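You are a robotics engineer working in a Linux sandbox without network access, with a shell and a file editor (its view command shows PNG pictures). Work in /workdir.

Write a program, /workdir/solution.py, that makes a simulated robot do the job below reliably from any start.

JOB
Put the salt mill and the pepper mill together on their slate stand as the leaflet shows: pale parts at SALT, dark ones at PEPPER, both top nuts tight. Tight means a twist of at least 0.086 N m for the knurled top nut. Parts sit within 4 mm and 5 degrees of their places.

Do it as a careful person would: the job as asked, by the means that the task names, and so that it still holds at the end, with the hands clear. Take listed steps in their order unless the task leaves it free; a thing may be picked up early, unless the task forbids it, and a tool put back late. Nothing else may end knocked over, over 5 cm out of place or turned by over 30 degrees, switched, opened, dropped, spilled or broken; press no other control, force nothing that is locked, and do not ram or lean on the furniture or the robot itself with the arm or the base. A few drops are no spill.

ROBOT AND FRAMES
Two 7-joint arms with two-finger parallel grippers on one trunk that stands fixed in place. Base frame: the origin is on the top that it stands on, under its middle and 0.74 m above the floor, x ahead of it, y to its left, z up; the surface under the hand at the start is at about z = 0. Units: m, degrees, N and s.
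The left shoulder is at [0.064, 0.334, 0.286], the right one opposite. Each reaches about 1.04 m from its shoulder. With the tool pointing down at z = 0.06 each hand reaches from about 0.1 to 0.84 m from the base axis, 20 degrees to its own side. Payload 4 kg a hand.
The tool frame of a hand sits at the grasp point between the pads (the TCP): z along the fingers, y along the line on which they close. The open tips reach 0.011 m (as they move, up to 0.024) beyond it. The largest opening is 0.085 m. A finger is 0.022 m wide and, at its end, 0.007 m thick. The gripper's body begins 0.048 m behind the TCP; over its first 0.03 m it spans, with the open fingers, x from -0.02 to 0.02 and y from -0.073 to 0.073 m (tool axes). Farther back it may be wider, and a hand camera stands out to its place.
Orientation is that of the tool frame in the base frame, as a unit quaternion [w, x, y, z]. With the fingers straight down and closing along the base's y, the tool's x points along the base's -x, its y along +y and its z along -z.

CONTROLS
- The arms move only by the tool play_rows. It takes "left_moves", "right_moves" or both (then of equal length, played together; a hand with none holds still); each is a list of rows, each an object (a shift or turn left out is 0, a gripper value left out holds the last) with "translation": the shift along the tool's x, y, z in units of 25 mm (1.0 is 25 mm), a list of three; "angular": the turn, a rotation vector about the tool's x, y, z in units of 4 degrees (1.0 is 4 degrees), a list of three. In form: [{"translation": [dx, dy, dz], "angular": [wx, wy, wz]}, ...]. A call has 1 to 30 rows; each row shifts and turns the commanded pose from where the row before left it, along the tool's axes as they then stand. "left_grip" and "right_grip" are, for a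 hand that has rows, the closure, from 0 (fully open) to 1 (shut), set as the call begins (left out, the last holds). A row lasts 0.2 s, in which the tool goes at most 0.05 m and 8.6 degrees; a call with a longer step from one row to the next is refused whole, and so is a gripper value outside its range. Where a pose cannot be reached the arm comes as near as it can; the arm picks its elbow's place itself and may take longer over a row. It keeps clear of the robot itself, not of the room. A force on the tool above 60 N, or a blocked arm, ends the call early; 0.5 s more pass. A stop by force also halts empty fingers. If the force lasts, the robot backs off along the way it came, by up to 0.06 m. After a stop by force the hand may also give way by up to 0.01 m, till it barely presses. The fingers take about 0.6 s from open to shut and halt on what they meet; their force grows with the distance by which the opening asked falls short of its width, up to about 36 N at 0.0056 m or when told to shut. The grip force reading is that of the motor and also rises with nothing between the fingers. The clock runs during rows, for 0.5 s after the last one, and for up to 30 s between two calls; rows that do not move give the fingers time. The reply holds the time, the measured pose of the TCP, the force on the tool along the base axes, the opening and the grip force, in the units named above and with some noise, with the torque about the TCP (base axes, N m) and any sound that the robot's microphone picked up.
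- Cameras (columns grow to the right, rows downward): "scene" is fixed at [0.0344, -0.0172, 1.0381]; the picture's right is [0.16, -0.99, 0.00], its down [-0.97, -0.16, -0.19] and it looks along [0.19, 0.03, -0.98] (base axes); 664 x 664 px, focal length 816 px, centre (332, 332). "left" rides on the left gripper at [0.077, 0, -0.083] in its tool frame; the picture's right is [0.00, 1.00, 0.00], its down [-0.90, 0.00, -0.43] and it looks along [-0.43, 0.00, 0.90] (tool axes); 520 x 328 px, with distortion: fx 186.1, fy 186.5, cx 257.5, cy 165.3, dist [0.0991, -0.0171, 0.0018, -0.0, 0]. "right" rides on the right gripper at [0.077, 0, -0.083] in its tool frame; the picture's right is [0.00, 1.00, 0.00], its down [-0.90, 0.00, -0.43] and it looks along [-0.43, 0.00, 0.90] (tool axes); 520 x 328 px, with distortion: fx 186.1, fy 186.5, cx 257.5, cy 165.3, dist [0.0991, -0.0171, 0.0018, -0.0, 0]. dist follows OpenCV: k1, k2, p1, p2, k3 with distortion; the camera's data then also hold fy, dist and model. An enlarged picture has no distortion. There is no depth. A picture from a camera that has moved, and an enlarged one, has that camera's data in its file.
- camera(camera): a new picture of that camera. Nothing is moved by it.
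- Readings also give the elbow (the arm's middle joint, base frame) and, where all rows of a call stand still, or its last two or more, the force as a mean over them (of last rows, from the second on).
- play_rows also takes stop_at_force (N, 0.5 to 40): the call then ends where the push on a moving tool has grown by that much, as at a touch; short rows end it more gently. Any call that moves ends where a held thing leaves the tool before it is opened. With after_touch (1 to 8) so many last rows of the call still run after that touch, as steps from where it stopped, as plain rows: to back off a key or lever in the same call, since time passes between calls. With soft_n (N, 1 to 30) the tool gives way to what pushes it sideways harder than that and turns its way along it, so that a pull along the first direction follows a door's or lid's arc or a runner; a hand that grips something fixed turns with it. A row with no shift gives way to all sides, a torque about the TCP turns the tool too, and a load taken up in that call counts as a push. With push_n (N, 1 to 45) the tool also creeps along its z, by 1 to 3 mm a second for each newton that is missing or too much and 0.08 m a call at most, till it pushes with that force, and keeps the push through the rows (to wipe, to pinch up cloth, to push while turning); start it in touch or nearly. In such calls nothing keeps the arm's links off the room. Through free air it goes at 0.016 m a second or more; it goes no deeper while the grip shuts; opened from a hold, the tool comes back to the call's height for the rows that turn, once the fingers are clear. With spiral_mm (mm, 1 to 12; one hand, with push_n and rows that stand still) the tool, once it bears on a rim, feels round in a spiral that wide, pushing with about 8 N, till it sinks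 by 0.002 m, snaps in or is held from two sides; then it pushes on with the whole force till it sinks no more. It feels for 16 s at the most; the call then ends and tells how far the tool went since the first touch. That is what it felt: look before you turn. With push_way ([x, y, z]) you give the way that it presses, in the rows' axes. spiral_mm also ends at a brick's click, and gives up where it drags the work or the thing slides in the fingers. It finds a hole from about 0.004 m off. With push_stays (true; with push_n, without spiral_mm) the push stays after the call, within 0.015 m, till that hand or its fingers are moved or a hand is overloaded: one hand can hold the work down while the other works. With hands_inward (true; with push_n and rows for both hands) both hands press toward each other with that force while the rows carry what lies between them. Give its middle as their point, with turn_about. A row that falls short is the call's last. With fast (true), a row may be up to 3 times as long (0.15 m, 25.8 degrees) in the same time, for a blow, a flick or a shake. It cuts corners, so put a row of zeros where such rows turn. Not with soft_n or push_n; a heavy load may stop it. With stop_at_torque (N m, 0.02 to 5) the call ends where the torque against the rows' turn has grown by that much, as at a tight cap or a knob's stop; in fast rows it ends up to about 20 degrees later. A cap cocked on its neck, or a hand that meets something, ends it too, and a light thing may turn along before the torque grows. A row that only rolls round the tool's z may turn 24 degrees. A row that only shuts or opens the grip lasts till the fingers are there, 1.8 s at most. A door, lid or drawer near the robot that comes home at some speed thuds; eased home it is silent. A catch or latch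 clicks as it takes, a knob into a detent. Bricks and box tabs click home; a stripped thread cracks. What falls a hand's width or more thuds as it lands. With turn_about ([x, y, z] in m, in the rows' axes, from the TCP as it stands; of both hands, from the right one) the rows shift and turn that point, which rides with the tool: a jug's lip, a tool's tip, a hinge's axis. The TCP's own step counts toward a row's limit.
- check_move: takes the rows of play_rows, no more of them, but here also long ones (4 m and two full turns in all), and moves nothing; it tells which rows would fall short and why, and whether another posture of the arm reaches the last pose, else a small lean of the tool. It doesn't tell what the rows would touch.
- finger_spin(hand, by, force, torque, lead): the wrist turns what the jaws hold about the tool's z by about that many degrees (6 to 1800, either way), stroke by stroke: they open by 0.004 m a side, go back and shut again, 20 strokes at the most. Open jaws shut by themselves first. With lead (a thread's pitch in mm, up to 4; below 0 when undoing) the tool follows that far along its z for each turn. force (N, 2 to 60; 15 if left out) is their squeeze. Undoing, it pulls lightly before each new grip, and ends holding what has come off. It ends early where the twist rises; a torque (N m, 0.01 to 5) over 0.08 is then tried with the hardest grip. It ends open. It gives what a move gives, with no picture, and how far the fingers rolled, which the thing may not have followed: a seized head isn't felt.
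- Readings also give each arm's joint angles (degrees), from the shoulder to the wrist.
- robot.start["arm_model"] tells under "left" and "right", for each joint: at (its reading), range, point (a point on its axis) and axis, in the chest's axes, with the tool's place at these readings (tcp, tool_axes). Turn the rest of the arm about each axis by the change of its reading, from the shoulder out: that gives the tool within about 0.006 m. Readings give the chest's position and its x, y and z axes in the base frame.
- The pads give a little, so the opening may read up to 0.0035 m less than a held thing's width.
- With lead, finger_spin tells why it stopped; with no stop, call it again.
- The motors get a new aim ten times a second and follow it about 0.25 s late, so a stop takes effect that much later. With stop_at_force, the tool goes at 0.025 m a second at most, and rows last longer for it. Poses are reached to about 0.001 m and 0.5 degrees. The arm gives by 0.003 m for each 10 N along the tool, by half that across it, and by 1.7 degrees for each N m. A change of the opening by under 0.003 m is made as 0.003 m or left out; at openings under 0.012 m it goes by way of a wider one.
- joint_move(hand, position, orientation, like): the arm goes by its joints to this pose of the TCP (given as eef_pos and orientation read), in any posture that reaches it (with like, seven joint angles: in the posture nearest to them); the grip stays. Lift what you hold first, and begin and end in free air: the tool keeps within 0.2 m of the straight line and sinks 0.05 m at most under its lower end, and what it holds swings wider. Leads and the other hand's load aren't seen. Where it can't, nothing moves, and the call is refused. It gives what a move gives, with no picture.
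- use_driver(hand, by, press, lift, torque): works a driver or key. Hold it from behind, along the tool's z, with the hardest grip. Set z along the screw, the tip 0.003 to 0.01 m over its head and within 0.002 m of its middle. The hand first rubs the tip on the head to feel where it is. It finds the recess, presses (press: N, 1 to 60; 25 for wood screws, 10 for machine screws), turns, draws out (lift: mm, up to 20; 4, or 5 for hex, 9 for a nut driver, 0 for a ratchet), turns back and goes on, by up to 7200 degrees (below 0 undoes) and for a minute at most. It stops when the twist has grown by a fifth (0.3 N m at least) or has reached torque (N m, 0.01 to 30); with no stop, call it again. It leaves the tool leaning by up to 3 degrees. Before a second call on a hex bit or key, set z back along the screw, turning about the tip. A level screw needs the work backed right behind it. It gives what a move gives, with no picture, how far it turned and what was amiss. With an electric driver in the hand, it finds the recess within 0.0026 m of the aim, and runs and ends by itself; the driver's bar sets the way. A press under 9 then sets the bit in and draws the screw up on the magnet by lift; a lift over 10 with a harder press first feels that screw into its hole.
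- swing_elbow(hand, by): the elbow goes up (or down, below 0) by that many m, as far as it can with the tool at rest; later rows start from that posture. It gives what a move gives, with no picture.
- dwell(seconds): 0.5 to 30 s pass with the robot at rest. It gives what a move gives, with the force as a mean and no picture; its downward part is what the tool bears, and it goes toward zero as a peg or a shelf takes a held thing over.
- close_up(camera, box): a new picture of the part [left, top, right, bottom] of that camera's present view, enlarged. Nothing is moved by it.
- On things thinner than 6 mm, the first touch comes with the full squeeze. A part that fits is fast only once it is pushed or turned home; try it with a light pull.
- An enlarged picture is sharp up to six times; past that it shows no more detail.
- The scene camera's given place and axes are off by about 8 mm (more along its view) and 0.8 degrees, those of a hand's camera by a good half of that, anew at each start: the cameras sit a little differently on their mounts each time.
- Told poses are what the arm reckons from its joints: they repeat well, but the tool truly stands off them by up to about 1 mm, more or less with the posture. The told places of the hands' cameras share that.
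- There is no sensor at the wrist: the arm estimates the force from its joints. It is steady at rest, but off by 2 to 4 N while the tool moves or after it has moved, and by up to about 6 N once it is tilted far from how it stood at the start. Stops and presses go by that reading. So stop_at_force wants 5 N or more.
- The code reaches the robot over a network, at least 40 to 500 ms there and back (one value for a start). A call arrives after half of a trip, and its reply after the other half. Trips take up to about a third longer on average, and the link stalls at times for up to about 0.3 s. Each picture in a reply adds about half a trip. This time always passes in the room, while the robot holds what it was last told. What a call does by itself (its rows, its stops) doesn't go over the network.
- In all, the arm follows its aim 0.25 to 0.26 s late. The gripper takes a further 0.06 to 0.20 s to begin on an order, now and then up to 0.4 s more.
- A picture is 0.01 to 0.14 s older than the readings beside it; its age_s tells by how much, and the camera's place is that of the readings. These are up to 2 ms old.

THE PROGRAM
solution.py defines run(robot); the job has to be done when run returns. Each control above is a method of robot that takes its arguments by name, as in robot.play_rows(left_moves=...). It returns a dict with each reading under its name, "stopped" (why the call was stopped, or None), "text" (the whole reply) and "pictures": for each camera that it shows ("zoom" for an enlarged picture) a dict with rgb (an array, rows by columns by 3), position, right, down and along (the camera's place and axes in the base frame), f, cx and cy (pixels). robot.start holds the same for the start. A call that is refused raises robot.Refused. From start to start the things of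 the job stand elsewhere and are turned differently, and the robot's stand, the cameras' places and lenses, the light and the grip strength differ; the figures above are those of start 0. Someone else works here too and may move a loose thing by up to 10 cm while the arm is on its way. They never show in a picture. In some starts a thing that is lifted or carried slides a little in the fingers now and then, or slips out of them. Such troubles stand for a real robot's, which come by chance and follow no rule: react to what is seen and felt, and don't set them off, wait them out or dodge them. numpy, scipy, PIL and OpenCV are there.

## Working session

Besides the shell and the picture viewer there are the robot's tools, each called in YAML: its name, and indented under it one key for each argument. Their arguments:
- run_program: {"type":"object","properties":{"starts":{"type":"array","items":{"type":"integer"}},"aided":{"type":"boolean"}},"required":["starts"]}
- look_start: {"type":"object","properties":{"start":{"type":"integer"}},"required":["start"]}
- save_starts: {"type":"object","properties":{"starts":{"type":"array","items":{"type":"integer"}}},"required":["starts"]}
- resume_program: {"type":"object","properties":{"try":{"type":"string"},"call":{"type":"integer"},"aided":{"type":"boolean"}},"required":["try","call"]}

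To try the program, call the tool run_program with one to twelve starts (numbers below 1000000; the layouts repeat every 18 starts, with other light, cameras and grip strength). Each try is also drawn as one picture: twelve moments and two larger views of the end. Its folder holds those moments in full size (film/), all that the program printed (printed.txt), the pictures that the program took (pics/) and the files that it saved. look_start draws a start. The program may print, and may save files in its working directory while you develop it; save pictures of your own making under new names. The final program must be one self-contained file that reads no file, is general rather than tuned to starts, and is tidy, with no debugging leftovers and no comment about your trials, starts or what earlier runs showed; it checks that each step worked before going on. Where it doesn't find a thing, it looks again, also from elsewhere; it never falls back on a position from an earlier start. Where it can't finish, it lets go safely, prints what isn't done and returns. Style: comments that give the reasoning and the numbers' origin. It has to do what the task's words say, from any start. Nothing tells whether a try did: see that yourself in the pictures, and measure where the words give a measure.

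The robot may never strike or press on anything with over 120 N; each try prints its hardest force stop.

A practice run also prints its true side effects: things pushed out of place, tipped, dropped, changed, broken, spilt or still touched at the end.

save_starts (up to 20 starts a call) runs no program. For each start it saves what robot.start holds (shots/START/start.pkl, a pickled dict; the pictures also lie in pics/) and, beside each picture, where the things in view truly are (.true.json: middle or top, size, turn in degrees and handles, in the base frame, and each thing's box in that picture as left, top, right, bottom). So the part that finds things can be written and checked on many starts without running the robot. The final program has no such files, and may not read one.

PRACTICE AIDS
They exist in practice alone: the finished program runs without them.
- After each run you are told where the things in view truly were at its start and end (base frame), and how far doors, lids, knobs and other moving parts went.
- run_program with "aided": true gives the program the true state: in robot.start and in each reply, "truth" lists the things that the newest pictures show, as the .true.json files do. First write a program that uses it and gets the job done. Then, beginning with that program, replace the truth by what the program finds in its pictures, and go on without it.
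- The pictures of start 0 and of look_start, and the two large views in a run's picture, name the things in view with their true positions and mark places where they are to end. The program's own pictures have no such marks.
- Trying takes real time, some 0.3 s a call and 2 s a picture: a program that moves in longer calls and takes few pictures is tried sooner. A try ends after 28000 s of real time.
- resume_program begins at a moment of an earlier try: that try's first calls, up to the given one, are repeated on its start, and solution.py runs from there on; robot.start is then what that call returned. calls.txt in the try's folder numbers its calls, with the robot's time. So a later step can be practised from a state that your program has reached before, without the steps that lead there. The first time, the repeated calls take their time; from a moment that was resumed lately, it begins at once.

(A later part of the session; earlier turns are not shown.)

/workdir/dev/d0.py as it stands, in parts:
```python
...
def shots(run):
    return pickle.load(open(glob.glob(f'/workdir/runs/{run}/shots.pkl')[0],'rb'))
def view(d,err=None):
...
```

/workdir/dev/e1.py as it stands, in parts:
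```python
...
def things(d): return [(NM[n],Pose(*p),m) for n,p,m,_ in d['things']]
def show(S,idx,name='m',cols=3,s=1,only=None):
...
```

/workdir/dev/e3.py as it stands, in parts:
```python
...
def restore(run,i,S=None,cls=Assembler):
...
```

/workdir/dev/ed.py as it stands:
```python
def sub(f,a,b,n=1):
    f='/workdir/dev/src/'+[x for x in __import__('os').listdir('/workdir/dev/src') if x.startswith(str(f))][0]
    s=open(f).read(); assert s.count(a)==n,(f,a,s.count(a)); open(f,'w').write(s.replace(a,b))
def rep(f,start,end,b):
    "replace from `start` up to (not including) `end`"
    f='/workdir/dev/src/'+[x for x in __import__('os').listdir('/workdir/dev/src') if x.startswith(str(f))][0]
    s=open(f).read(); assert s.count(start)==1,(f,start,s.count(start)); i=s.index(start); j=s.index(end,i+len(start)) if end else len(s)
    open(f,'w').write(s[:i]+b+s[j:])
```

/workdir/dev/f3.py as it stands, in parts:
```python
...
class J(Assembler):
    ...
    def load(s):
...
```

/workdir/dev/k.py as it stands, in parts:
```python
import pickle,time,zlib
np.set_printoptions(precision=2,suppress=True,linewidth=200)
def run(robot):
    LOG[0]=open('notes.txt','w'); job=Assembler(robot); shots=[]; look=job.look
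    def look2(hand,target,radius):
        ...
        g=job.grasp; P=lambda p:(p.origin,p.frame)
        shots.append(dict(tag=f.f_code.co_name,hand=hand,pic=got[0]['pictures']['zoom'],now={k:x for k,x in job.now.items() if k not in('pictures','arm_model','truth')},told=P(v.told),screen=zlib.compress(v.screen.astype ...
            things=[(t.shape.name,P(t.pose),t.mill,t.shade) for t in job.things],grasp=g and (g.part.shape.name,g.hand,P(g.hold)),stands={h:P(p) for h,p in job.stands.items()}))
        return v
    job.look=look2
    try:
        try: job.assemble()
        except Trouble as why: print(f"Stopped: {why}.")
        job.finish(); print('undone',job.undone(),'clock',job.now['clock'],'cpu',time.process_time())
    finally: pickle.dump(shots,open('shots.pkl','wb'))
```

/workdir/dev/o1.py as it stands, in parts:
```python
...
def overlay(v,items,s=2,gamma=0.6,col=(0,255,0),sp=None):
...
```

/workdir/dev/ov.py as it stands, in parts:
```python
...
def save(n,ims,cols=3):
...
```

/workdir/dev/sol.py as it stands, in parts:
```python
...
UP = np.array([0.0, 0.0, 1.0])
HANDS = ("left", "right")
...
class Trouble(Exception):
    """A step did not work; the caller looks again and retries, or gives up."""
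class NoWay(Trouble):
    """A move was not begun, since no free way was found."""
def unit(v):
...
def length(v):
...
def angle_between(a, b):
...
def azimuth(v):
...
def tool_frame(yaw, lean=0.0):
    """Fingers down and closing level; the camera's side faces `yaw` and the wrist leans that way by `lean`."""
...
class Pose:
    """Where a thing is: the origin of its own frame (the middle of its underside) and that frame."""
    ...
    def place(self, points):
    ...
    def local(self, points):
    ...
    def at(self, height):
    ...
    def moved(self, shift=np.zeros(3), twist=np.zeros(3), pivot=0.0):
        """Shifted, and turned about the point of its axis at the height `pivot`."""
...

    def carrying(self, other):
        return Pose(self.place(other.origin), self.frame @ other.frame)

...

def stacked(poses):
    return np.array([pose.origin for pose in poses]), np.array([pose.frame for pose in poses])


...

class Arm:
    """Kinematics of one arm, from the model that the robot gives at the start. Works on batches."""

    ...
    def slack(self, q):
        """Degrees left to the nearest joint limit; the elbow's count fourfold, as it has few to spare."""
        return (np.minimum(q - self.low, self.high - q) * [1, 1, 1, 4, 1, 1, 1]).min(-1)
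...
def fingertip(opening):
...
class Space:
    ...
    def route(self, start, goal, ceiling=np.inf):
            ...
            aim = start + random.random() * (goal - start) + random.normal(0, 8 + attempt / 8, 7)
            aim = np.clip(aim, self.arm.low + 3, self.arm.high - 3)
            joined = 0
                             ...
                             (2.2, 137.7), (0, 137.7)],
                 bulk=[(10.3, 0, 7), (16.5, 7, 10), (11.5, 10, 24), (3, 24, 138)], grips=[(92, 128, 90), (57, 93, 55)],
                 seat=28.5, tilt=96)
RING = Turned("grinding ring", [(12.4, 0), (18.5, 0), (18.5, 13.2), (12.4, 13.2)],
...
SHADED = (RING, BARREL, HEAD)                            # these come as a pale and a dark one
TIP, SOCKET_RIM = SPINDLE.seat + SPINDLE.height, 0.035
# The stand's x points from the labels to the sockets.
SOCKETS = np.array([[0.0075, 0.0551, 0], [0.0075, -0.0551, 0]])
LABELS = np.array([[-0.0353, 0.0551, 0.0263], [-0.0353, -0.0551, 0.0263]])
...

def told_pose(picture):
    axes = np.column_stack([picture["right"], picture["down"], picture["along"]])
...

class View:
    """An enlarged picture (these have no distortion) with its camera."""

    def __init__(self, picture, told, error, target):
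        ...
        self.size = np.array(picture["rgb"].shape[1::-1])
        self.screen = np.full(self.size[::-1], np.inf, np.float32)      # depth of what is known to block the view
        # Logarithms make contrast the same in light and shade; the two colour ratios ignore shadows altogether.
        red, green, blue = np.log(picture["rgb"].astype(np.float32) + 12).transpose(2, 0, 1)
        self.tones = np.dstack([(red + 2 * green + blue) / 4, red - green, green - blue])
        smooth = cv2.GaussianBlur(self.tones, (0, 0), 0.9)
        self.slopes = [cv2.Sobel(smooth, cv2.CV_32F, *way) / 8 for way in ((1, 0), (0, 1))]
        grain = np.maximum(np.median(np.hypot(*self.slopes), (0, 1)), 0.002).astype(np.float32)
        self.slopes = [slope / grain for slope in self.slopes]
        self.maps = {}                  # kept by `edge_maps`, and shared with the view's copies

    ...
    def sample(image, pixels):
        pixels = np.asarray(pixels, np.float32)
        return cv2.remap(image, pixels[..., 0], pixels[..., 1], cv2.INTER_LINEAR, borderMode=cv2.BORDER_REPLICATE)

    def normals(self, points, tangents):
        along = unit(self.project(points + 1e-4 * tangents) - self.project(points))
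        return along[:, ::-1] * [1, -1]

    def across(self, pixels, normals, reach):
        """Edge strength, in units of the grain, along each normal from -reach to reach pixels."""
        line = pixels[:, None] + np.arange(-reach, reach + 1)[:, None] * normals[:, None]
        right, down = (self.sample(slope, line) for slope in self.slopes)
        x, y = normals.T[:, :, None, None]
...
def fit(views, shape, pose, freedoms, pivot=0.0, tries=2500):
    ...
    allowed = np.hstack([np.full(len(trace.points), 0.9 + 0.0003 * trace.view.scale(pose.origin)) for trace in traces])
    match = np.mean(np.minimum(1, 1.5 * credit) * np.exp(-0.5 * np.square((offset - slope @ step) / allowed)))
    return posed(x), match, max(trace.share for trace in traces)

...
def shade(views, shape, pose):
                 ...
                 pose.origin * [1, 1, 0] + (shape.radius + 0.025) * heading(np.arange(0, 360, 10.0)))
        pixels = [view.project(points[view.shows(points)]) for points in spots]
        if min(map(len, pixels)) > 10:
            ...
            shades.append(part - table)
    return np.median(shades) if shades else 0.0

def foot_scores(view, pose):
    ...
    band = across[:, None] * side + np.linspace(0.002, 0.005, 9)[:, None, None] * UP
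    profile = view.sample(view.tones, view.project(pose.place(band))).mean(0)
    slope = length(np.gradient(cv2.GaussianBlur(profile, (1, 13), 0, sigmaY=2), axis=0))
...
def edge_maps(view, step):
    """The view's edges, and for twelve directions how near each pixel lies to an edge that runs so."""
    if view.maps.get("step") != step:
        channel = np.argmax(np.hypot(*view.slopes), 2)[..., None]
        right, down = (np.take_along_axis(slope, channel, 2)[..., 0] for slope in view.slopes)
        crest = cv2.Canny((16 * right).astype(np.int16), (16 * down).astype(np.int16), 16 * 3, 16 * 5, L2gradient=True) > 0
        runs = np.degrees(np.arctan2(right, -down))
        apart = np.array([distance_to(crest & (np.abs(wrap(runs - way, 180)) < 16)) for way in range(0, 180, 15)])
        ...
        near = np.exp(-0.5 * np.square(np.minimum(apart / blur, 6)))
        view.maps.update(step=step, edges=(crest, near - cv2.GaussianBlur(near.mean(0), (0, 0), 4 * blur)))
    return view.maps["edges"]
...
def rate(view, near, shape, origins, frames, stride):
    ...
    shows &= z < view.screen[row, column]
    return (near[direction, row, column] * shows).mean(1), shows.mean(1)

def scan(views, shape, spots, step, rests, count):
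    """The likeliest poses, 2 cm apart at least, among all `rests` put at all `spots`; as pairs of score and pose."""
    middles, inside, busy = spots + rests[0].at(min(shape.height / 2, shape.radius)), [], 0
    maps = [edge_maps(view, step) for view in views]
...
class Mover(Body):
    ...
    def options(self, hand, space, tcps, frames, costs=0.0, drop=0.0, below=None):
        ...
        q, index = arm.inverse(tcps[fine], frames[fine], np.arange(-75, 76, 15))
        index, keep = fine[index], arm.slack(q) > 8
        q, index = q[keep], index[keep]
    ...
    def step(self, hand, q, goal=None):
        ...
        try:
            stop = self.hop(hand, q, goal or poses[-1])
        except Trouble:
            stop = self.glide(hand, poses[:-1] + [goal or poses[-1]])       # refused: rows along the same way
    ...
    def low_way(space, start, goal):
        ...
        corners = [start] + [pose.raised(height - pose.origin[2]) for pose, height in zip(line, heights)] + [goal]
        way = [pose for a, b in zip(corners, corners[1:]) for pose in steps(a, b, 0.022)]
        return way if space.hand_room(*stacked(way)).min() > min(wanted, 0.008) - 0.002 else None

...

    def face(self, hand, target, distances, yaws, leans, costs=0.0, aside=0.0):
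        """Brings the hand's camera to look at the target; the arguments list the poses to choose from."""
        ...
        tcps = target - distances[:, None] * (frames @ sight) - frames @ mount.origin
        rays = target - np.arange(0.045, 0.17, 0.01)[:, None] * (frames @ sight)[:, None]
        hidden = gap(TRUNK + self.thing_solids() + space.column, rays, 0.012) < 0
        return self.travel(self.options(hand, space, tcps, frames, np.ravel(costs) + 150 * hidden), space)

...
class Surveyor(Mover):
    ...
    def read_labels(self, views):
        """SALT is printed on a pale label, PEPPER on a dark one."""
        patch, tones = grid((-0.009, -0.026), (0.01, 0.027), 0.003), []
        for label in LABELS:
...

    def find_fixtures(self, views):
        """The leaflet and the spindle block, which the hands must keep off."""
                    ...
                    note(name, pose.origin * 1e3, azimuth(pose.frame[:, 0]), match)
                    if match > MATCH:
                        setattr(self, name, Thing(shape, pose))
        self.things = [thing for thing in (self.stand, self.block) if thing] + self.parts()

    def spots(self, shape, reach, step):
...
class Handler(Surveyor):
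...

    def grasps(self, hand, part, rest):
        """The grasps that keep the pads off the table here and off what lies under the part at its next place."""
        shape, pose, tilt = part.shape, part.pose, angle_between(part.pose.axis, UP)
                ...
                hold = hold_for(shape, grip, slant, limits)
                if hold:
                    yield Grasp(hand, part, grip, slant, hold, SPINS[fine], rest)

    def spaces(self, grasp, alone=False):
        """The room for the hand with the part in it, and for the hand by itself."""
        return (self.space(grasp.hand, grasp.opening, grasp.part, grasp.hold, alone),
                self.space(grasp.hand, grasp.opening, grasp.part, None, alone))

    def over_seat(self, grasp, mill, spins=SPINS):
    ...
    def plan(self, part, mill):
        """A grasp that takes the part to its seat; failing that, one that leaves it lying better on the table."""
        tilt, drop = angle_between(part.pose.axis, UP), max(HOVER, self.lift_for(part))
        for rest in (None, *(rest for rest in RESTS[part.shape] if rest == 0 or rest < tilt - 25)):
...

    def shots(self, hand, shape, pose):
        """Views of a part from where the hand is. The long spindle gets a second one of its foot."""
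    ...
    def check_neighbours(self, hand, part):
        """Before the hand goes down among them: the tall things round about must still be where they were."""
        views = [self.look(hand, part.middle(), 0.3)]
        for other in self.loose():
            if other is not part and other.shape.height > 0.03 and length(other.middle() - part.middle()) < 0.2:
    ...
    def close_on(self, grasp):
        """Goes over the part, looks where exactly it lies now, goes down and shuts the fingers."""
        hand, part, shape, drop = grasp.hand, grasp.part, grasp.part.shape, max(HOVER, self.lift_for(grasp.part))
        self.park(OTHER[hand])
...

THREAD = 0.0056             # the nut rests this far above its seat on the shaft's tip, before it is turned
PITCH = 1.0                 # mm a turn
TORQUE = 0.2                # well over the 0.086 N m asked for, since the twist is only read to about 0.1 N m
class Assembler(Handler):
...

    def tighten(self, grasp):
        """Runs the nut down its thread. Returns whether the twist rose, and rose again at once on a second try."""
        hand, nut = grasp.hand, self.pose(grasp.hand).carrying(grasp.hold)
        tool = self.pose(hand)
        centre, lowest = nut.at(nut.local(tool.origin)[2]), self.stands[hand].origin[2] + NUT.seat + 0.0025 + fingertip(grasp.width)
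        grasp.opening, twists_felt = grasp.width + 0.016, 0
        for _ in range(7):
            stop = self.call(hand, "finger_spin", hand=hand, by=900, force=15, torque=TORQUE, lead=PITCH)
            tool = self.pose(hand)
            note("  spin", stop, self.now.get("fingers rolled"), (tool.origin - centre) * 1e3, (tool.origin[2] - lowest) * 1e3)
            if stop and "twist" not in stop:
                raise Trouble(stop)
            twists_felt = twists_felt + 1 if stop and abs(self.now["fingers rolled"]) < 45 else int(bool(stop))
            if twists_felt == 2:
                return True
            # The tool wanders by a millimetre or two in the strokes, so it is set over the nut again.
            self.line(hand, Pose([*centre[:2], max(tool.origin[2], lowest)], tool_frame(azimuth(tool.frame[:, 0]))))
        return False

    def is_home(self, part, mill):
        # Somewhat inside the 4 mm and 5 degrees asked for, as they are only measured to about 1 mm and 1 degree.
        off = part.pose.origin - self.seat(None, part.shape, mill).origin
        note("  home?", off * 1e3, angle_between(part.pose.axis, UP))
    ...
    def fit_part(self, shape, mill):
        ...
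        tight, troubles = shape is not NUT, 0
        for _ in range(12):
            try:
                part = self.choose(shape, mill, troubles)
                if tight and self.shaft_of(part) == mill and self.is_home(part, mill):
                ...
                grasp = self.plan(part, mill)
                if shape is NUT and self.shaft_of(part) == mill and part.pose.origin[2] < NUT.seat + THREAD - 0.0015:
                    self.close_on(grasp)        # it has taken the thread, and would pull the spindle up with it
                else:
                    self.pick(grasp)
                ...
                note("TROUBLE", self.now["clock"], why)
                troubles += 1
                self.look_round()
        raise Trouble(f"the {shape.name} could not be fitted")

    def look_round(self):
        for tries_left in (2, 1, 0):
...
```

View /workdir/v/m.png

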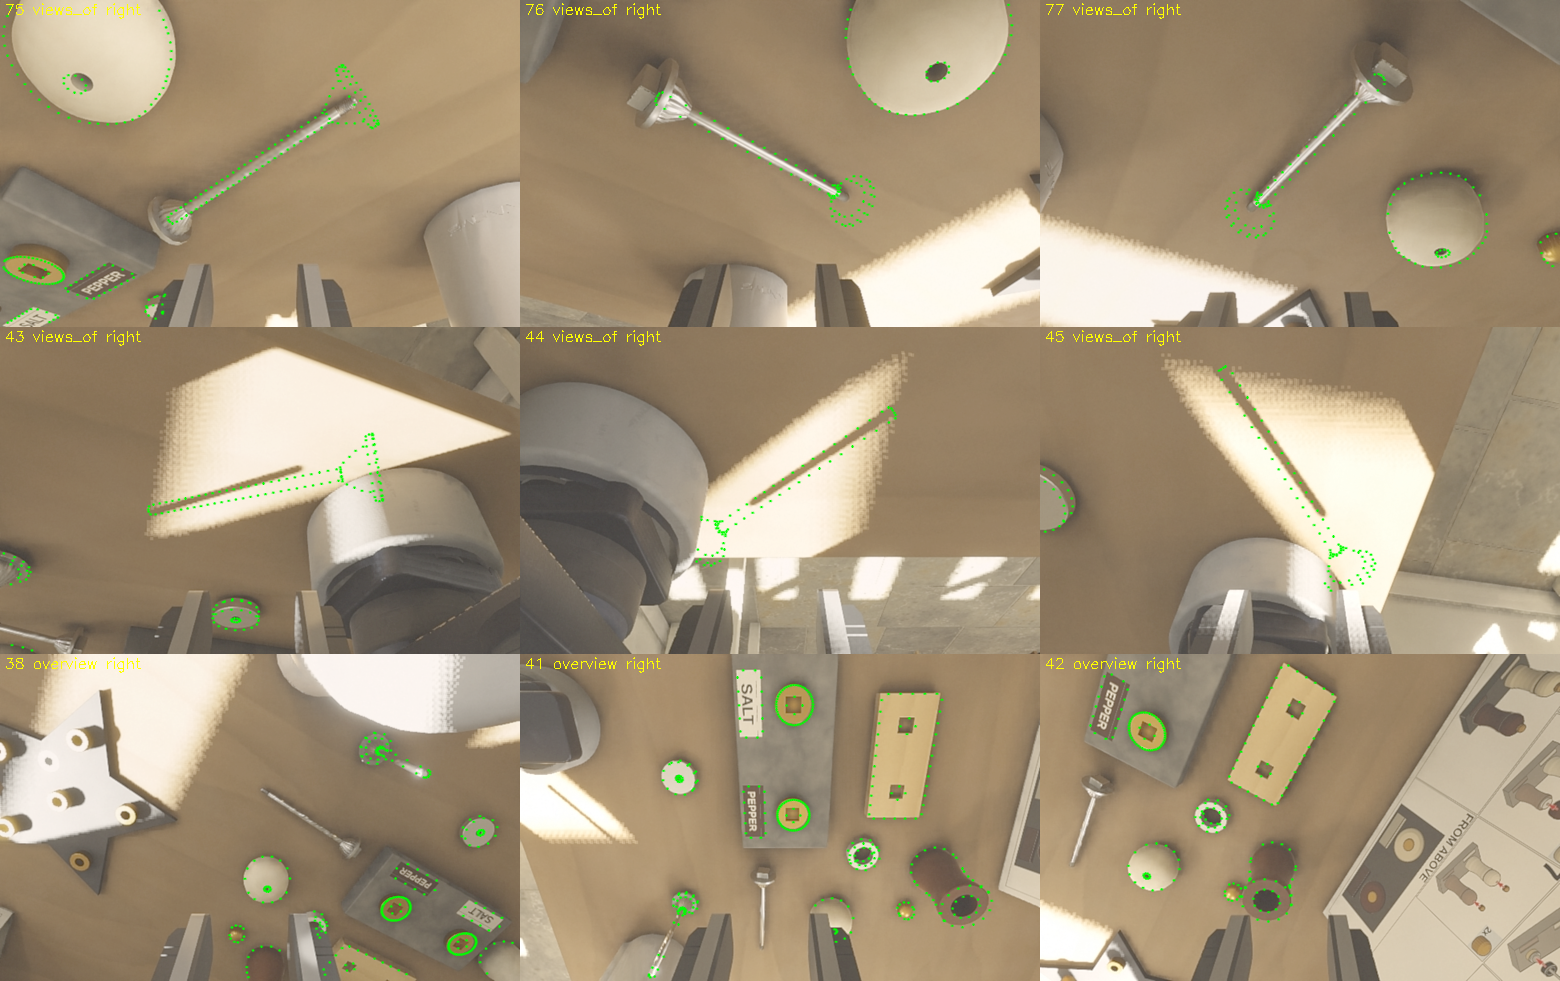

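```bash
cd /workdir/dev; cat > d5.py <<'E'
from e3 import *
import time
j,S=restore('018_start7',75); j.things.pop()
V=j.screened([view(S[i]) for i in (75,76,77)])
p=SPINDLE.resting(96,-90).moved(np.array([.218,-.242,0]))
for fr in (anywhere(.01)+tipped(p,10),anywhere(.003)+tipped(p,3)):
    p,m,s=fit(V,SPINDLE,p,fr,.069,20000); print(p.at(.069)*1e3,p.axis,angle_between(p.axis,UP),m,s,SPINDLE.lowest(p))
ims=[]
for v in V:
    q,m,s=fit([v],SPINDLE,p,anywhere(.003)+tipped(p,3),.069); print(m,(q.at(.069)-p.at(.069))*1e3); ims.append(overlay(v,[(SPINDLE,p)],2,sp=12)[50:550,250:850])
ov.save('m',ims,3)
W=j.screened([view(S[i]) for i in range(63,75)])
q,m,s=fit(W,SPINDLE,p,anywhere(.003)+tipped(p,3),.069); print('over',m,s)
for v in W:
    q,m,s=fit([v],SPINDLE,p,anywhere(.005)+tipped(p,3),.069)
    if s>0: print(v.hand,round(m,2),round(s,2),(q.at(.069)-p.at(.069))*1e3)
print(j.errors)
E
python3 d5.py
```

```text
[ 216.57 -242.89    9.37] [-0.06 -0.99 -0.09] 95.36011356508159 0.5649691862433356 1.0 -0.0012465210133912608
[ 216.57 -242.88    9.37] [-0.06 -0.99 -0.09] 95.36302556227866 0.5637933023440204 1.0 -0.0012408163761972527
0.6529263352545298 [-0.3   0.3  -1.09]
0.5830881009711875 [ 0.48 -0.21 -1.8 ]
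0.6191356080949173 [ 0.73  0.31 -1.1 ]
over 0.56055060011798 1.0
right 0.59 1.0 [2.02 1.45 0.28]
right 0.6 1.0 [2.32 1.58 1.34]
right 0.56 0.78 [1.29 0.96 1.32]
right 0.64 1.0 [1.74 3.26 1.75]
right 0.59 0.77 [1.   4.77 0.82]
{'left': array([ 0.  , -0.  , -0.  ,  0.  ,  0.01,  0.  ]), 'right': array([ 0.01, -0.01, -0.  , -0.  , -0.  ,  0.  ])}
```

View /workdir/v/m.png

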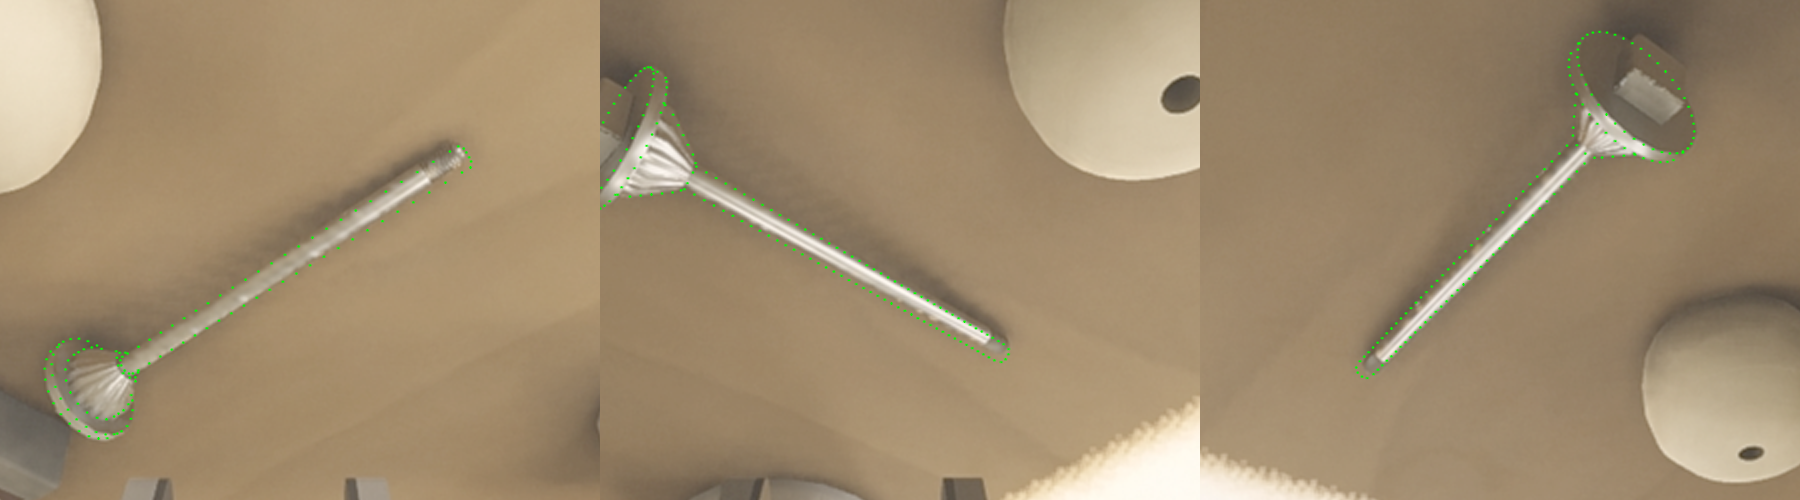

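```bash
cd /workdir/dev; cat > p1.py <<'E'
from ed import *
rep(60,'        self.screen = np.full(self.size','        self.maps = {}','''        self.screen = np.full(self.size[::-1], np.inf, np.float32)      # depth of what is known to block the view
        self.rgb = picture["rgb"]
        smooth = cv2.GaussianBlur(tones(self.rgb), (0, 0), 0.9)
        slopes = [cv2.Sobel(smooth, cv2.CV_32F, *way) / 8 for way in ((1, 0), (0, 1))]
        grain = np.maximum(np.median(np.hypot(*slopes), (0, 1)), 0.002)
        self.slopes = [np.rint(FINE * slope / grain).astype(np.int16) for slope in slopes]
''')
sub(60,'''class View:
''','''def tones(rgb):
    """Logarithms make contrast the same in light and shade; the two colour ratios ignore shadows altogether."""
    red, green, blue = np.moveaxis(np.log(rgb.astype(np.float32) + 12), -1, 0)
    return np.stack([(red + 2 * green + blue) / 4, red - green, green - blue], -1)


class View:
''')
sub(60,'''def told_pose(picture):''','''FINE = 16           # slopes are kept as whole numbers, in sixteenths of the picture's grain


def told_pose(picture):''')
sub(60,'''        return cv2.remap(image, pixels[..., 0], pixels[..., 1], cv2.INTER_LINEAR, borderMode=cv2.BORDER_REPLICATE)
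''','''        return cv2.remap(image, pixels[..., 0], pixels[..., 1], cv2.INTER_LINEAR, borderMode=cv2.BORDER_REPLICATE)

    def brightness(self, points):
        """The logarithm of the brightness at those of the points that show."""
        column, row = np.rint(self.project(points[self.shows(points)])).astype(int).T
        return tones(self.rgb[row, column])[:, 0]
''')
sub(60,"right, down = (self.sample(slope, line) for slope in self.slopes)","right, down = (self.sample(slope, line) / FINE for slope in self.slopes)")
rep(60,"        pixels = [view.project(points[view.shows(points)]) for points in spots]","    return np.median(shades)",'''        part, table = map(view.brightness, spots)
        if min(len(part), len(table)) > 10:
            shades.append(np.median(part) - np.median(table))
''')
sub(60,"profile = view.sample(view.tones, view.project","profile = view.sample(tones(view.rgb), view.project")
rep(80,"        patch, tones = grid(","    def find_fixtures",'''        patch = grid((-0.009, -0.026), (0.01, 0.027), 0.003)
        shades = [np.median(np.hstack([view.brightness(self.stand.pose.place(label + patch)) for view in views]))
                  for label in LABELS]
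        note("labels", *shades)
        self.sockets = dict(zip(MILLS, SOCKETS[np.argsort(shades)[::-1]]))

''')
rep(65,"        channel = np.argmax(","        runs = ",'''        channel = np.argmax(np.hypot(*view.slopes), 2)[..., None]
        right, down = (np.take_along_axis(slope, channel, 2)[..., 0] for slope in view.slopes)
        crest = cv2.Canny(right, down, 3 * FINE, 5 * FINE, L2gradient=True) > 0
''')
sub(65,"        view.maps.update(step=step, edges=(crest, near - cv2.GaussianBlur(near.mean(0), (0, 0), 4 * blur)))",
"""        near -= cv2.GaussianBlur(near.mean(0), (0, 0), 4 * blur)
        view.maps.update(step=step, edges=(crest, np.rint(100 * near).astype(np.int8)))""")
sub(65,"for twelve directions how near each pixel lies to an edge that runs so.","for twelve directions how near (in percent) each pixel lies to an edge that runs so.")
sub(65,"(near[direction, row, column] * shows).mean(1), shows","(near[direction, row, column] * shows).mean(1) / 100, shows")
sub(65,"spots + rests[0].at(min(shape.height / 2, shape.radius)), [], 0","spots + rests[0].at(shape.height / 2), [], 0")
E
python3 p1.py; python3 build.py -
cat > o1.py <<'E'
from sol import *
import pickle,ov
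def overlay(v,items,s=2,gamma=0.6,col=(0,255,0),sp=None):
    im=cv2.resize((255*np.clip(v.rgb/255.,0,1)**gamma).astype('uint8'),None,fx=s,fy=s,interpolation=cv2.INTER_CUBIC)
    for it in items:
        shape,pose=it[:2]
        pts,_=shape.contour(pose.local(v.camera.origin),(sp or 7)/s/v.scale(pose.origin))
        if not len(pts): continue
        P=pose.place(pts); P=P[v.shows(P)]
        for u in (v.project(P)+0.5)*s-0.5: cv2.circle(im,(int(round(u[0]*8)),int(round(u[1]*8))),5,it[2] if len(it)>2 else col,-1,cv2.LINE_AA,3)
    return im
E
cat > d5.py <<'E'
from e3 import *
import time,resource
j,S=restore('018_start7',75); j.things.pop()
for rg in (range(31,43),range(63,75),range(87,99)):
    W=j.screened([view(S[i]) for i in rg]); t=time.time()
    L=j.unclaimed(SPINDLE,likely_poses(W,SPINDLE,j.spots(SPINDLE,.55,.006),.006,3))
    print(round(time.time()-t),[(round(m,2),(p.at(.069)*1e3).round().tolist(),round(angle_between(p.axis,UP)),round(azimuth(p.axis))) for m,p in L[:6]])
V=j.screened([view(S[i]) for i in (75,76,77)]); sp=j.spots(SPINDLE,.55,.003); t=time.time()
L=likely_poses(V,SPINDLE,sp[length((sp-[.218,-.2526,0])[:,:2])<.018],.003,1)
print(round(time.time()-t),[(round(m,2),(p.at(.069)*1e3).round().tolist(),round(angle_between(p.axis,UP)),round(azimuth(p.axis))) for m,p in L[:6]])
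print(resource.getrusage(0).ru_maxrss/1e3)
E
python3 d5.py; cd ../runs; for s in spindle grinding barrel drive head top; do echo $s $(grep -h -B1 "home?" 018*/notes.txt | grep "^inspect $s" | sed -E 's/^[^]]*\] ([0-9.]+) .*/\1/' | sort -n | tr '\n' ' '); echo "  pick" $(grep -h "^pick $s" 018*/notes.txt | sed -E 's/^[^]]*\] ([0-9.]+) .*/\1/' | sort -n | tr '\n' ' '); done
```

```text
17 [(np.float64(0.64), [114.0, -228.0, 66.0], 2, 39), (np.float64(0.62), [115.0, -224.0, 66.0], 5, 60), (np.float64(0.59), [111.0, -233.0, 66.0], 4, -108), (np.float64(0.58), [216.0, -242.0, 7.0], 96, -93), (np.float64(0.57), [577.0, -532.0, 43.0], 60, 1), (np.float64(0.55), [-9.0, -88.0, 4.0], 95, -51)]
19 [(np.float64(0.56), [218.0, -242.0, 10.0], 96, -93), (np.float64(0.48), [218.0, -241.0, 14.0], 91, -93), (np.float64(0.42), [218.0, -242.0, 23.0], 81, -94), (np.float64(0.39), [340.0, -92.0, 18.0], 90, 90), (np.float64(0.39), [375.0, -469.0, 67.0], 26, -170), (np.float64(0.39), [326.0, -177.0, 62.0], 30, -135)]
16 [(np.float64(0.59), [216.0, -239.0, 11.0], 96, -92), (np.float64(0.52), [218.0, -240.0, 12.0], 93, -91), (np.float64(0.44), [480.0, 496.0, 35.0], 71, -24), (np.float64(0.43), [514.0, 151.0, 6.0], 91, -87), (np.float64(0.4), [358.0, -179.0, 62.0], 30, -59), (np.float64(0.39), [365.0, 158.0, 68.0], 25, 59)]
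2 [(np.float64(0.57), [217.0, -243.0, 9.0], 95, -94), (np.float64(0.49), [219.0, -244.0, 12.0], 93, -92), (np.float64(0.41), [221.0, -242.0, 16.0], 90, -88), (np.float64(0.33), [228.0, -244.0, 24.0], 82, -82), (np.float64(0.29), [231.0, -242.0, 29.0], 77, -78), (np.float64(0.27), [233.0, -243.0, 34.0], 73, -77)]
446.136
spindle 0.68 0.68 0.69 0.72 0.72 0.74 0.74 0.75 0.75 0.76 0.77 0.78
  pick 0.75 0.76 0.76 0.77 0.79 0.79 0.82 0.82 0.82 0.83 0.83 0.84 0.85 0.86 0.89
grinding 0.73 0.84 0.85 0.88 0.9 0.91 0.92 0.93
  pick 0.87 0.91 0.92 0.94 0.94 0.97 0.97 0.99
barrel 0.67 0.69 0.75 0.76 0.78 0.8 0.81 0.83
  pick 0.72 0.73 0.75 0.78 0.79 0.81 0.82 0.84
drive 0.77 0.84 0.85 0.86 0.87 0.89 0.9 0.92
  pick 0.91 0.93 0.93 0.94 0.95 0.95 0.95 0.97
head 0.73 0.76 0.8 0.81 0.82 0.84 0.84 0.87
  pick 0.68 0.69 0.75 0.76 0.95 0.96 0.97 0.98
top 0.75 0.77 0.8 0.82 0.86 0.87
  pick 0.0 0.0 0.0 0.0 0.0 0.0 0.86 0.86 0.86 0.87 0.87 0.9 0.91 0.92 0.92
```

```bash
cd /workdir/dev; cat > d6.py <<'E'
from e3 import *
CONE=Turned("cone",[(0,7),(16.2,7),(16.2,10),(11.2,10),(11,14.2),(4.3,24.3),(0,24.3)],[(10,0,7)],[(0,1,0)],0)
def each(run,lim=99):
    S=shots(run); i=0; n=0
    while i<len(S) and n<lim:
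        if S[i]['tag']=='views_of' and S[i]['things'][-1][0]=='spindle':
            k=i
            while k<len(S) and S[k]['tag']=='views_of' and np.allclose(S[k]['target'],S[i]['target']): k+=1
            j,_=restore(run,i,S); g=j.things.pop(); V=j.screened([view(S[x]) for x in range(i,k)])
            sp=j.spots(SPINDLE,.55,.003); L=j.unclaimed(SPINDLE,likely_poses(V,SPINDLE,sp[length((sp-g.middle())[:,:2])<.018],.003,1))
            if L:
                m,p=L[0]; print(run,i,(p.at(.069)*1e3).round(),round(angle_between(p.axis,UP)),round(m,2),'cone',np.round(fit(V,CONE,p,anywhere(.0003))[1:],2),flush=True)
            i=k; n+=1
        else: i+=1
each('018_start7',26)
for r in (0,14,2,9): each(f'018_start{r}',2)
E
python3 d6.py
```

```text
018_start7 43 [  3. -81.  12.] 91 0.29 cone [0.18 1.  ]
018_start7 46 [ 117. -246.   66.] 20 0.35 cone [0.61 0.62]
018_start7 49 [ 526. -128.    7.] 93 0.48 cone [0.05 1.  ]
018_start7 60 [256.  15.  97.] 1 0.76 cone [0.73 1.  ]
018_start7 75 [ 217. -243.    9.] 95 0.57 cone [0.6 1. ]
018_start7 78 [ 332. -173.   65.] 23 0.33 cone [0.55 0.89]
018_start7 81 [321. -85.  25.] 89 0.25 cone [0.12 1.  ]
018_start7 84 [360. 117.  64.] 26 0.3 cone [0.51 0.9 ]
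018_start7 99 [  5. -75.   4.] 96 0.29 cone [0.17 1.  ]
018_start7 102 [ 360. -167.   66.] 22 0.31 cone [0.53 0.9 ]
018_start7 105 [256. -93.  95.] 1 0.31 cone [0.43 1.  ]
018_start7 108 [372. 142.  66.] 22 0.33 cone [0.55 0.86]
018_start7 123 [131. 504.  43.] 64 0.31 cone [0.04 1.  ]
018_start7 126 [213. -87.  42.] 91 0.33 cone [0.19 1.  ]
018_start7 129 [ 337. -137.   66.] 21 0.3 cone [0.49 0.89]
018_start7 132 [ 124. -386.   11.] 94 0.47 cone [0.31 0.58]
018_start7 147 [239.  21.  92.] 16 0.41 cone [0.56 0.6 ]
018_start7 150 [ 526. -151.   10.] 93 0.46 cone [0.1 1. ]
018_start7 153 [ 361. -171.   65.] 26 0.31 cone [0.52 0.9 ]
018_start7 156 [ 284. -108.   88.] 27 0.26 cone [0.38 1.  ]
018_start7 173 [512. 123.  10.] 95 0.39 cone [0.03 1.  ]
018_start7 176 [ 367. -151.   64.] 26 0.27 cone [0.43 0.91]
018_start7 179 [508. 151.  12.] 90 0.5 cone [0.19 1.  ]
018_start7 182 [  1. -78.  17.] 90 0.25 cone [0.2 1. ]
018_start7 197 [237.  17.  93.] 17 0.44 cone [0.57 0.62]
018_start7 200 [213. -83.  43.] 82 0.34 cone [0.36 1.  ]
018_start0 20 [463. -26.  47.] 57 0.66 cone [0.59 1.  ]
018_start0 40 [205.  15.  98.] 0 0.72 cone [0.66 1.  ]
018_start14 20 [ 520. -107.   45.] 60 0.69 cone [0.61 1.  ]
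018_start14 63 [256.  66.  98.] 0 0.69 cone [0.66 1.  ]
018_start2 36 [255. -34.  98.] 0 0.74 cone [0.69 1.  ]
018_start2 48 [ 256. -145.   98.] 0 0.74 cone [0.7 1. ]
018_start9 36 [256.  15.  98.] 0 0.75 cone [0.7 1. ]
018_start9 52 [256. -95.  98.] 0 0.75 cone [0.68 1.  ]
```

```bash
cd /workdir/dev; sed -n 6,45p ../runs/018_start15/notes.txt | cut -c1-150; python3 e1.py 018_start15 28 29 30
```

```text
found barrel [237.14, -277.15, 0.0] 0.7
found barrel [419.0, -226.56, 0.0] 0.86
found head [319.2, -289.86, 0.0] 0.93
found head [194.18, 222.59, 0.0] 0.59
found spindle [319.19, 59.28, 0.0] 0.61
found spindle [452.59, 58.26, 0.0] 0.62
found grinding ring [145.83, -195.74, 0.0] 0.76
found grinding ring [458.16, -121.87, 0.0] 0.73
found drive plate [83.61, -96.18, 0.0] 0.8
found drive plate [54.34, 84.74, 0.0] 0.73
found top nut [455.66, -320.91, 0.0] 0.8
found top nut [69.99, -40.72, 0.0] 0.74
camera left 8 8 [1.45, 0.95, -0.03] [0.21, 0.04, -0.49] [249.35, -90.52, -0.98]
camera right 8 8 [1.61, -0.04, 5.66] [-0.0, -0.08, -0.18] [248.23, -89.94, -0.23]
pick spindle left 0 None [-0.93, -0.87, -0.98] 0.83 1.0
still spindle 0.31 0.4
TROUBLE 329.8 a spindle nearby has been moved
still stand 0.88 1.0
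still leaflet 0.81 0.9
still block 0.92 1.0
still barrel 0.72 1.0
still barrel 0.85 1.0
still head 0.83 1.0
still head 0.64 1.0
still spindle 0.73 1.0
still spindle 0.71 1.0
still grinding ring 0.82 1.0
still grinding ring 0.78 1.0
still drive plate 0.76 1.0
still drive plate 0.77 1.0
still top nut 0.8 1.0
still top nut 0.75 1.0
pick spindle left 0 None [0.59, 0.13, 0.0] 0.79 1.0
still spindle 0.81 1.0
  grip 6.0 5.8 [0.35, 0.79, 0.44]
  foot 300.0 [-2.66, 5.27, 1.41] 0.84 89 0.58
  foot 330.0 [-0.28, 0.77, 1.86] 0.74 1 0.52
  held [-0.94, -0.48, -0.0] [0.1, -0.57] 0.76 [-0.9, -0.47, -0.2] [0.1, -0.78] 0.76
  socket [0.28, -0.31, 0.0] 0.91
  down [0.0, 0.0] 0.41 [-0.5, 1.6, 5.6] False
```

View /workdir/v/m.png

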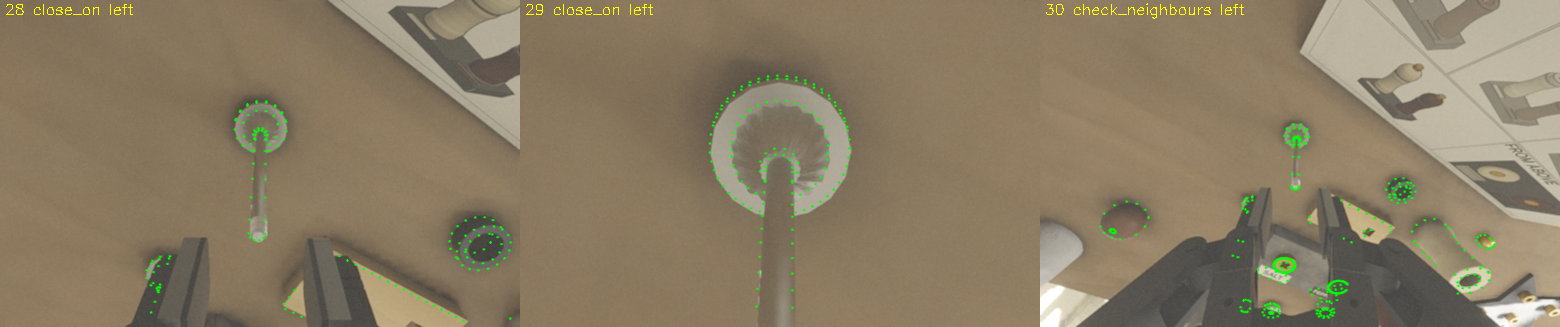

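```bash
cd /workdir/dev; cat > p1.py <<'E'
from ed import *
# 1 wide part
rep(60,"    match = np.mean(np.minimum(1, 1.5 * credit)","    return posed(x), match",'''    agree = np.minimum(1, 1.5 * credit) * np.exp(-0.5 * np.square((offset - slope @ step) / allowed))
    # Any two lines pass for a thin shaft, so the wide part of a thing must match as well as the whole does.
    wide = np.hstack([length(trace.points[:, :2]) > shape.radius / 4 for trace in traces])
    match = min(agree.mean(), agree[wide].mean() if wide.sum() > 30 else 1)
''')
# 2 band
sub(50,'''                 bulk=[(10.3, 0, 7), (16.5, 7, 10), (11.5, 10, 24), (3, 24, 138)], grips=[(92, 128, 90), (57, 93, 55)],
                 seat=28.5, tilt=96)''','''                 bulk=[(10.3, 0, 7), (16.5, 7, 10), (11.5, 10, 24), (3, 24, 138)],
                 grips=[(92, 128, 90), (57, 93, 55), (30, 66, 28)], seat=28.5, tilt=96)''')
# 3 neighbours
sub(85,"        views = [self.look(hand, part.middle(), 0.3)]\n",'''        tool = self.pose(hand)
        gripper = Solid(tool.place([0, 0, -0.04]), (0.014, 0.08, 0.06), tool.frame)
        views = [self.look(hand, part.middle(), 0.3).behind([gripper])]
''')
# 4 line of sight
rep(70,"        rays = target - np.arange(0.045","        return self.travel(self.options(hand, space, tcps, frames, np.ravel(costs)",'''        hidden = self.hidden(hand, tcps, frames, target, 0.045, 0.012)
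''')
sub(70,"    def face(self, hand,",'''    def hidden(self, hand, tcps, frames, target, size, room, but=None):
        """From which of the tool's poses the camera's line to the target, but for its last `size`, has not that room."""
        ways = unit(tcps + frames @ self.mounts[hand].origin - target)
        rays = target + np.arange(size, 0.16, 0.008)[:, None] * ways[:, None]
        return gap(TRUNK + column(self.arms[hand]) + self.thing_solids(but), rays, room) < 0

    def face(self, hand,''')
sub(85,'''                if hold:
                    yield Grasp(hand, part, grip, slant, hold, SPINS[fine], rest)
''','''                if hold:
                    grasp = Grasp(hand, part, grip, slant, hold, SPINS[fine], rest)
                    tcps, tools = stacked(grasp.tools())
                    blind = self.hidden(hand, tcps + self.hover_for(part) * UP, tools, part.middle(), 0.025, 0.003, part)
                    if not blind.all():
                        grasp.spins = grasp.spins[~blind]
                        yield grasp
''')
sub(85,'''        """The grasps that keep the pads off the table here and off what lies under the part at its next place."""''',
'''        """The grasps that keep the pads off the table here and off what lies under the part at its next place,
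        and before which the camera can see the part."""''')
sub(85,'''    def grasps(self''','''    def hover_for(self, part):
        return max(HOVER, self.lift_for(part))

    def threaded(self, part):
        """Whether it is a nut that has taken its thread; lifting it would pull the whole mill up."""
        return part.shape is NUT and self.shaft_of(part) is not None and part.pose.origin[2] < NUT.seat + THREAD - 0.0015

    def grasps(self''')
rep(85,"        tilt, drop = angle_between(part.pose.axis, UP), max(","    def shots",'''        tilt, drop, stays = angle_between(part.pose.axis, UP), self.hover_for(part), self.threaded(part)
        for rest in (None, *(rest for rest in RESTS[part.shape] if not stays and (rest == 0 or rest < tilt - 25))):
            for hand in sorted(HANDS, key=lambda hand: length(self.arms[hand].shoulder - part.middle())):
                for grasp in self.grasps(hand, part, rest):
                    tcps, frames = stacked(grasp.tools())
                    if self.options(hand, self.space(hand, grasp.opening, alone=True), tcps + drop * UP, frames, 0.0, drop):
                        goals, down = self.over_seat(grasp, mill) if rest is None else self.over_table(grasp)
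                        loaded, empty = self.spaces(grasp, alone=True)
                        if stays or self.options(hand, loaded, *stacked(goals), 0.0, down, empty):
                            return grasp
        raise NoWay(f"the {part.shape.name} cannot be reached")

''')
sub(85,"grasp.part.shape, max(HOVER, self.lift_for(grasp.part))","grasp.part.shape, self.hover_for(grasp.part)")
sub(90,"THREAD = 0.0056             # the nut rests this far above its seat on the shaft's tip, before it is turned\n","")
sub(50,"TIP, SOCKET_RIM = SPINDLE.seat + SPINDLE.height, 0.035\n","TIP, SOCKET_RIM = SPINDLE.seat + SPINDLE.height, 0.035\nTHREAD = 0.0056                                          # how far above its seat the nut rests before it is turned\n")
# 5 nut
rep(90,'    def tighten(self','    def is_home','''    def tighten(self, grasp):
        """Runs the nut down its thread. Returns whether the twist rose, and rose again within a stroke on a second try."""
        hand, tool = grasp.hand, self.pose(grasp.hand)
        nut = tool.carrying(grasp.hold)
        centre = nut.at(nut.local(tool.origin)[2])
        lowest = self.stands[hand].origin[2] + NUT.seat + 0.0025 + fingertip(grasp.width)     # the tips stay off the head
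        grasp.opening, felt = grasp.width + 0.016, False
        with contextlib.suppress(Trouble):
            for _ in range(7):
                stop = self.call(hand, "finger_spin", hand=hand, by=900, force=15, torque=TORQUE, lead=PITCH)
                tool = self.pose(hand)
                note("  spin", stop, self.now.get("fingers rolled"), (tool.origin - centre) * 1e3, (tool.origin[2] - lowest) * 1e3)
                if stop and "twist" not in stop:
                    break
                if stop and felt and abs(self.now["fingers rolled"]) < 120:
                    return True
                felt = bool(stop)
                # The tool wanders by a millimetre or two in the strokes, so it is set over the nut again.
                self.line(hand, Pose([*centre[:2], max(tool.origin[2], lowest)], tool_frame(azimuth(tool.frame[:, 0]))))
        return False

''')
sub(90,'''                if shape is NUT and self.shaft_of(part) == mill and part.pose.origin[2] < NUT.seat + THREAD - 0.0015:
                    self.close_on(grasp)        # it has taken the thread, and would pull the spindle up with it
''','''                if self.threaded(part):
                    self.close_on(grasp)
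''')
sub(90,'''        for _ in range(12):
            try:
                part = self.choose''','''        for _ in range(16):
            try:
                part = self.choose''')
sub(90,'''                troubles += 1
                self.look_round()
''','''                troubles += 1
                if troubles == 8:
                    break
                self.look_round()
''')
# 6 margins
sub(20,'''class Arm:
''','''MARGIN = 12                 # joint_move may pick another posture than the one asked for if that is nearer to a limit
SPARE = np.array([1, 1, 1, 0.25, 1, 1, 1])      # the elbow has few degrees to spare, so a quarter of any margin will do


class Arm:
''')
rep(20,'        """Degrees left to the nearest joint limit;',None,'''        """Degrees left to the nearest joint limit."""
        return (np.minimum(q - self.low, self.high - q) / SPARE).min(-1)


''')
sub(30,"np.clip(aim, self.arm.low + 3, self.arm.high - 3)","np.clip(aim, self.arm.low + MARGIN * SPARE, self.arm.high - MARGIN * SPARE)")
sub(70,"arm.slack(q) > 8","arm.slack(q) > MARGIN")
rep(70,"        try:\n            stop = self.hop(","    def carry",'''        poses[-1] = goal or poses[-1]
        try:
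            stop = self.hop(hand, q, poses[-1])
        except Trouble as why:          # refused: rows along the same way
            note("REFUSED", start, q, why)
            stop = self.glide(hand, polyline([self.aim[hand]] + poses, 0.03))
        self.insist(stop)
        if np.abs(self.joints(hand) - q).max() > 20:
            note("POSTURE", start, q, self.joints(hand))
            raise Trouble("the arm took another posture than the one asked for")

''')
sub(70,"        way = [pose for a, b in zip(corners, corners[1:]) for pose in steps(a, b, 0.022)]\n","        way = polyline(corners, 0.022)\n")
sub(10,"def stacked(",'''def polyline(corners, step):
    return [pose for start, goal in zip(corners, corners[1:]) for pose in steps(start, goal, step)]


def stacked(''')
# 7 threshold
sub(80,'''        if match > MATCH:
            self.add_part(views, shape, pose)
        return match > MATCH
''','''        # From so near, only the spindle with its mirroring shaft gives under 0.65; a mere look-alike must not be taken.
        found = match > MATCH + (0 if shape is SPINDLE else 0.07)
        if found:
            self.add_part(views, shape, pose)
        return found
''')
E
python3 p1.py; python3 build.py -; cat > d4.py <<'E'
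from e3 import *
import time
for run,i,sh in (('018_start0',43,SPINDLE),('018_start14',66,SPINDLE),('018_start15',119,NUT)):
    j,S=restore(run,i)
    for part in j.loose(sh):
        t=time.time()
        try: g=j.plan(part,'pepper'); print(run,part.pose.origin,g.hand,g.slant,g.rest,g.hold.local(np.zeros(3))*1e3,len(g.spins),round(time.time()-t))
        except Trouble as w: print(run,part.pose.origin,w)
E
python3 d4.py
```

```text
018_start0 [ 0.41 -0.01  0.01] right 50 None [ 6.56  0.   52.85] 1 0
018_start14 [ 0.47 -0.14  0.01] right 55 None [ 6.67  0.   52.67] 1 0
018_start15 [ 0.46 -0.32  0.  ] right 0 None [ 0.    0.   26.77] 24 0
018_start15 [ 0.07 -0.04  0.  ] left 20 0 [ 0.78  0.   28.87] 18 1
```

```bash
cd /workdir/dev; python3 - <<'E'
s=open('k.py').read()
s=s.replace("shots=[];","shots=open('shots.pkl','wb');").replace("shots.append(dict(","pickle.dump(dict(").replace("for h,p in job.stands.items()}))","for h,p in job.stands.items()},sides=job.sides),shots); shots.flush()")
s=s.replace("finally: pickle.dump(shots,open('shots.pkl','wb'))","finally: shots.close()").replace("time.process_time())","time.process_time(),'rss',resource.getrusage(0).ru_maxrss//1000)").replace("import pickle,time,zlib","import pickle,time,zlib,resource")
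s=s.replace("    job.look=look2\n","    job.look=look2\n    if 'meddle' in globals(): meddle(job,robot)\n")
open('k.py','w').write(s)
s=open('d0.py').read()
s=s.replace("    return pickle.load(open(glob.glob(f'/workdir/runs/{run}/shots.pkl')[0],'rb'))","""    f=open(glob.glob(f'/workdir/runs/{run}/shots.pkl')[0],'rb'); S=[]
    while True:
        try: x=pickle.load(f)
        except Exception: return S
        if isinstance(x,list): return x
        S.append(x)""")
open('d0.py','w').write(s)
E
cat k.py | tail -12; python3 build.py k.py; (time python3 f3.py 0 15) 2>&1 | tail -8; df -h /workdir | tail -1
```

```text
        f=sys._getframe(1); f=f.f_back if f.f_code.co_name.startswith(('<','shots')) else f
        g=job.grasp; P=lambda p:(p.origin,p.frame)
        pickle.dump(dict(tag=f.f_code.co_name,hand=hand,pic=got[0]['pictures']['zoom'],now={k:x for k,x in job.now.items() if k not in('pictures','arm_model','truth')},told=P(v.told),screen=zlib.compress(v.screen.astype('float16').tobytes()),clock=job.now['clock'],target=target,err=job.errors[hand],
            things=[(t.shape.name,P(t.pose),t.mill,t.shade) for t in job.things],grasp=g and (g.part.shape.name,g.hand,P(g.hold)),stands={h:P(p) for h,p in job.stands.items()},sides=job.sides),shots); shots.flush()
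        return v
    job.look=look2
    if 'meddle' in globals(): meddle(job,robot)
    try:
        try: job.assemble()
        except Trouble as why: print(f"Stopped: {why}.")
        job.finish(); print('undone',job.undone(),'clock',job.now['clock'],'cpu',time.process_time(),'rss',resource.getrusage(0).ru_maxrss//1000)
    finally: shots.close()
pepper mill, grinding ring: the grinding ring cannot be reached; looking again
STOP the grinding ring could not be fitted
0 116 206 52 sp:l0 sp:r35 gr:r-25 ['grinding ring of the pepper mill', 'barrel of the salt mill', 'barrel of the pepper mill', 'drive plate of the salt mill', 'drive plate of the pepper mill', 'head of the salt mill', 'head of the pepper mill', 'top nut of the salt mill', 'top nut of the pepper mill']
15 327 545 34 sp:l0 sp:l0 gr:r-25 gr:r-25 ba:r0 ba:r-10 dr:l0 dr:r-10 he:r0 he:l-20 to:l-30>0 to:r0 to:r0 []

real	1m26.726s
user	1m25.800s
sys	0m0.679s
/dev/vda        252G  3.2G   78G   4% /
```

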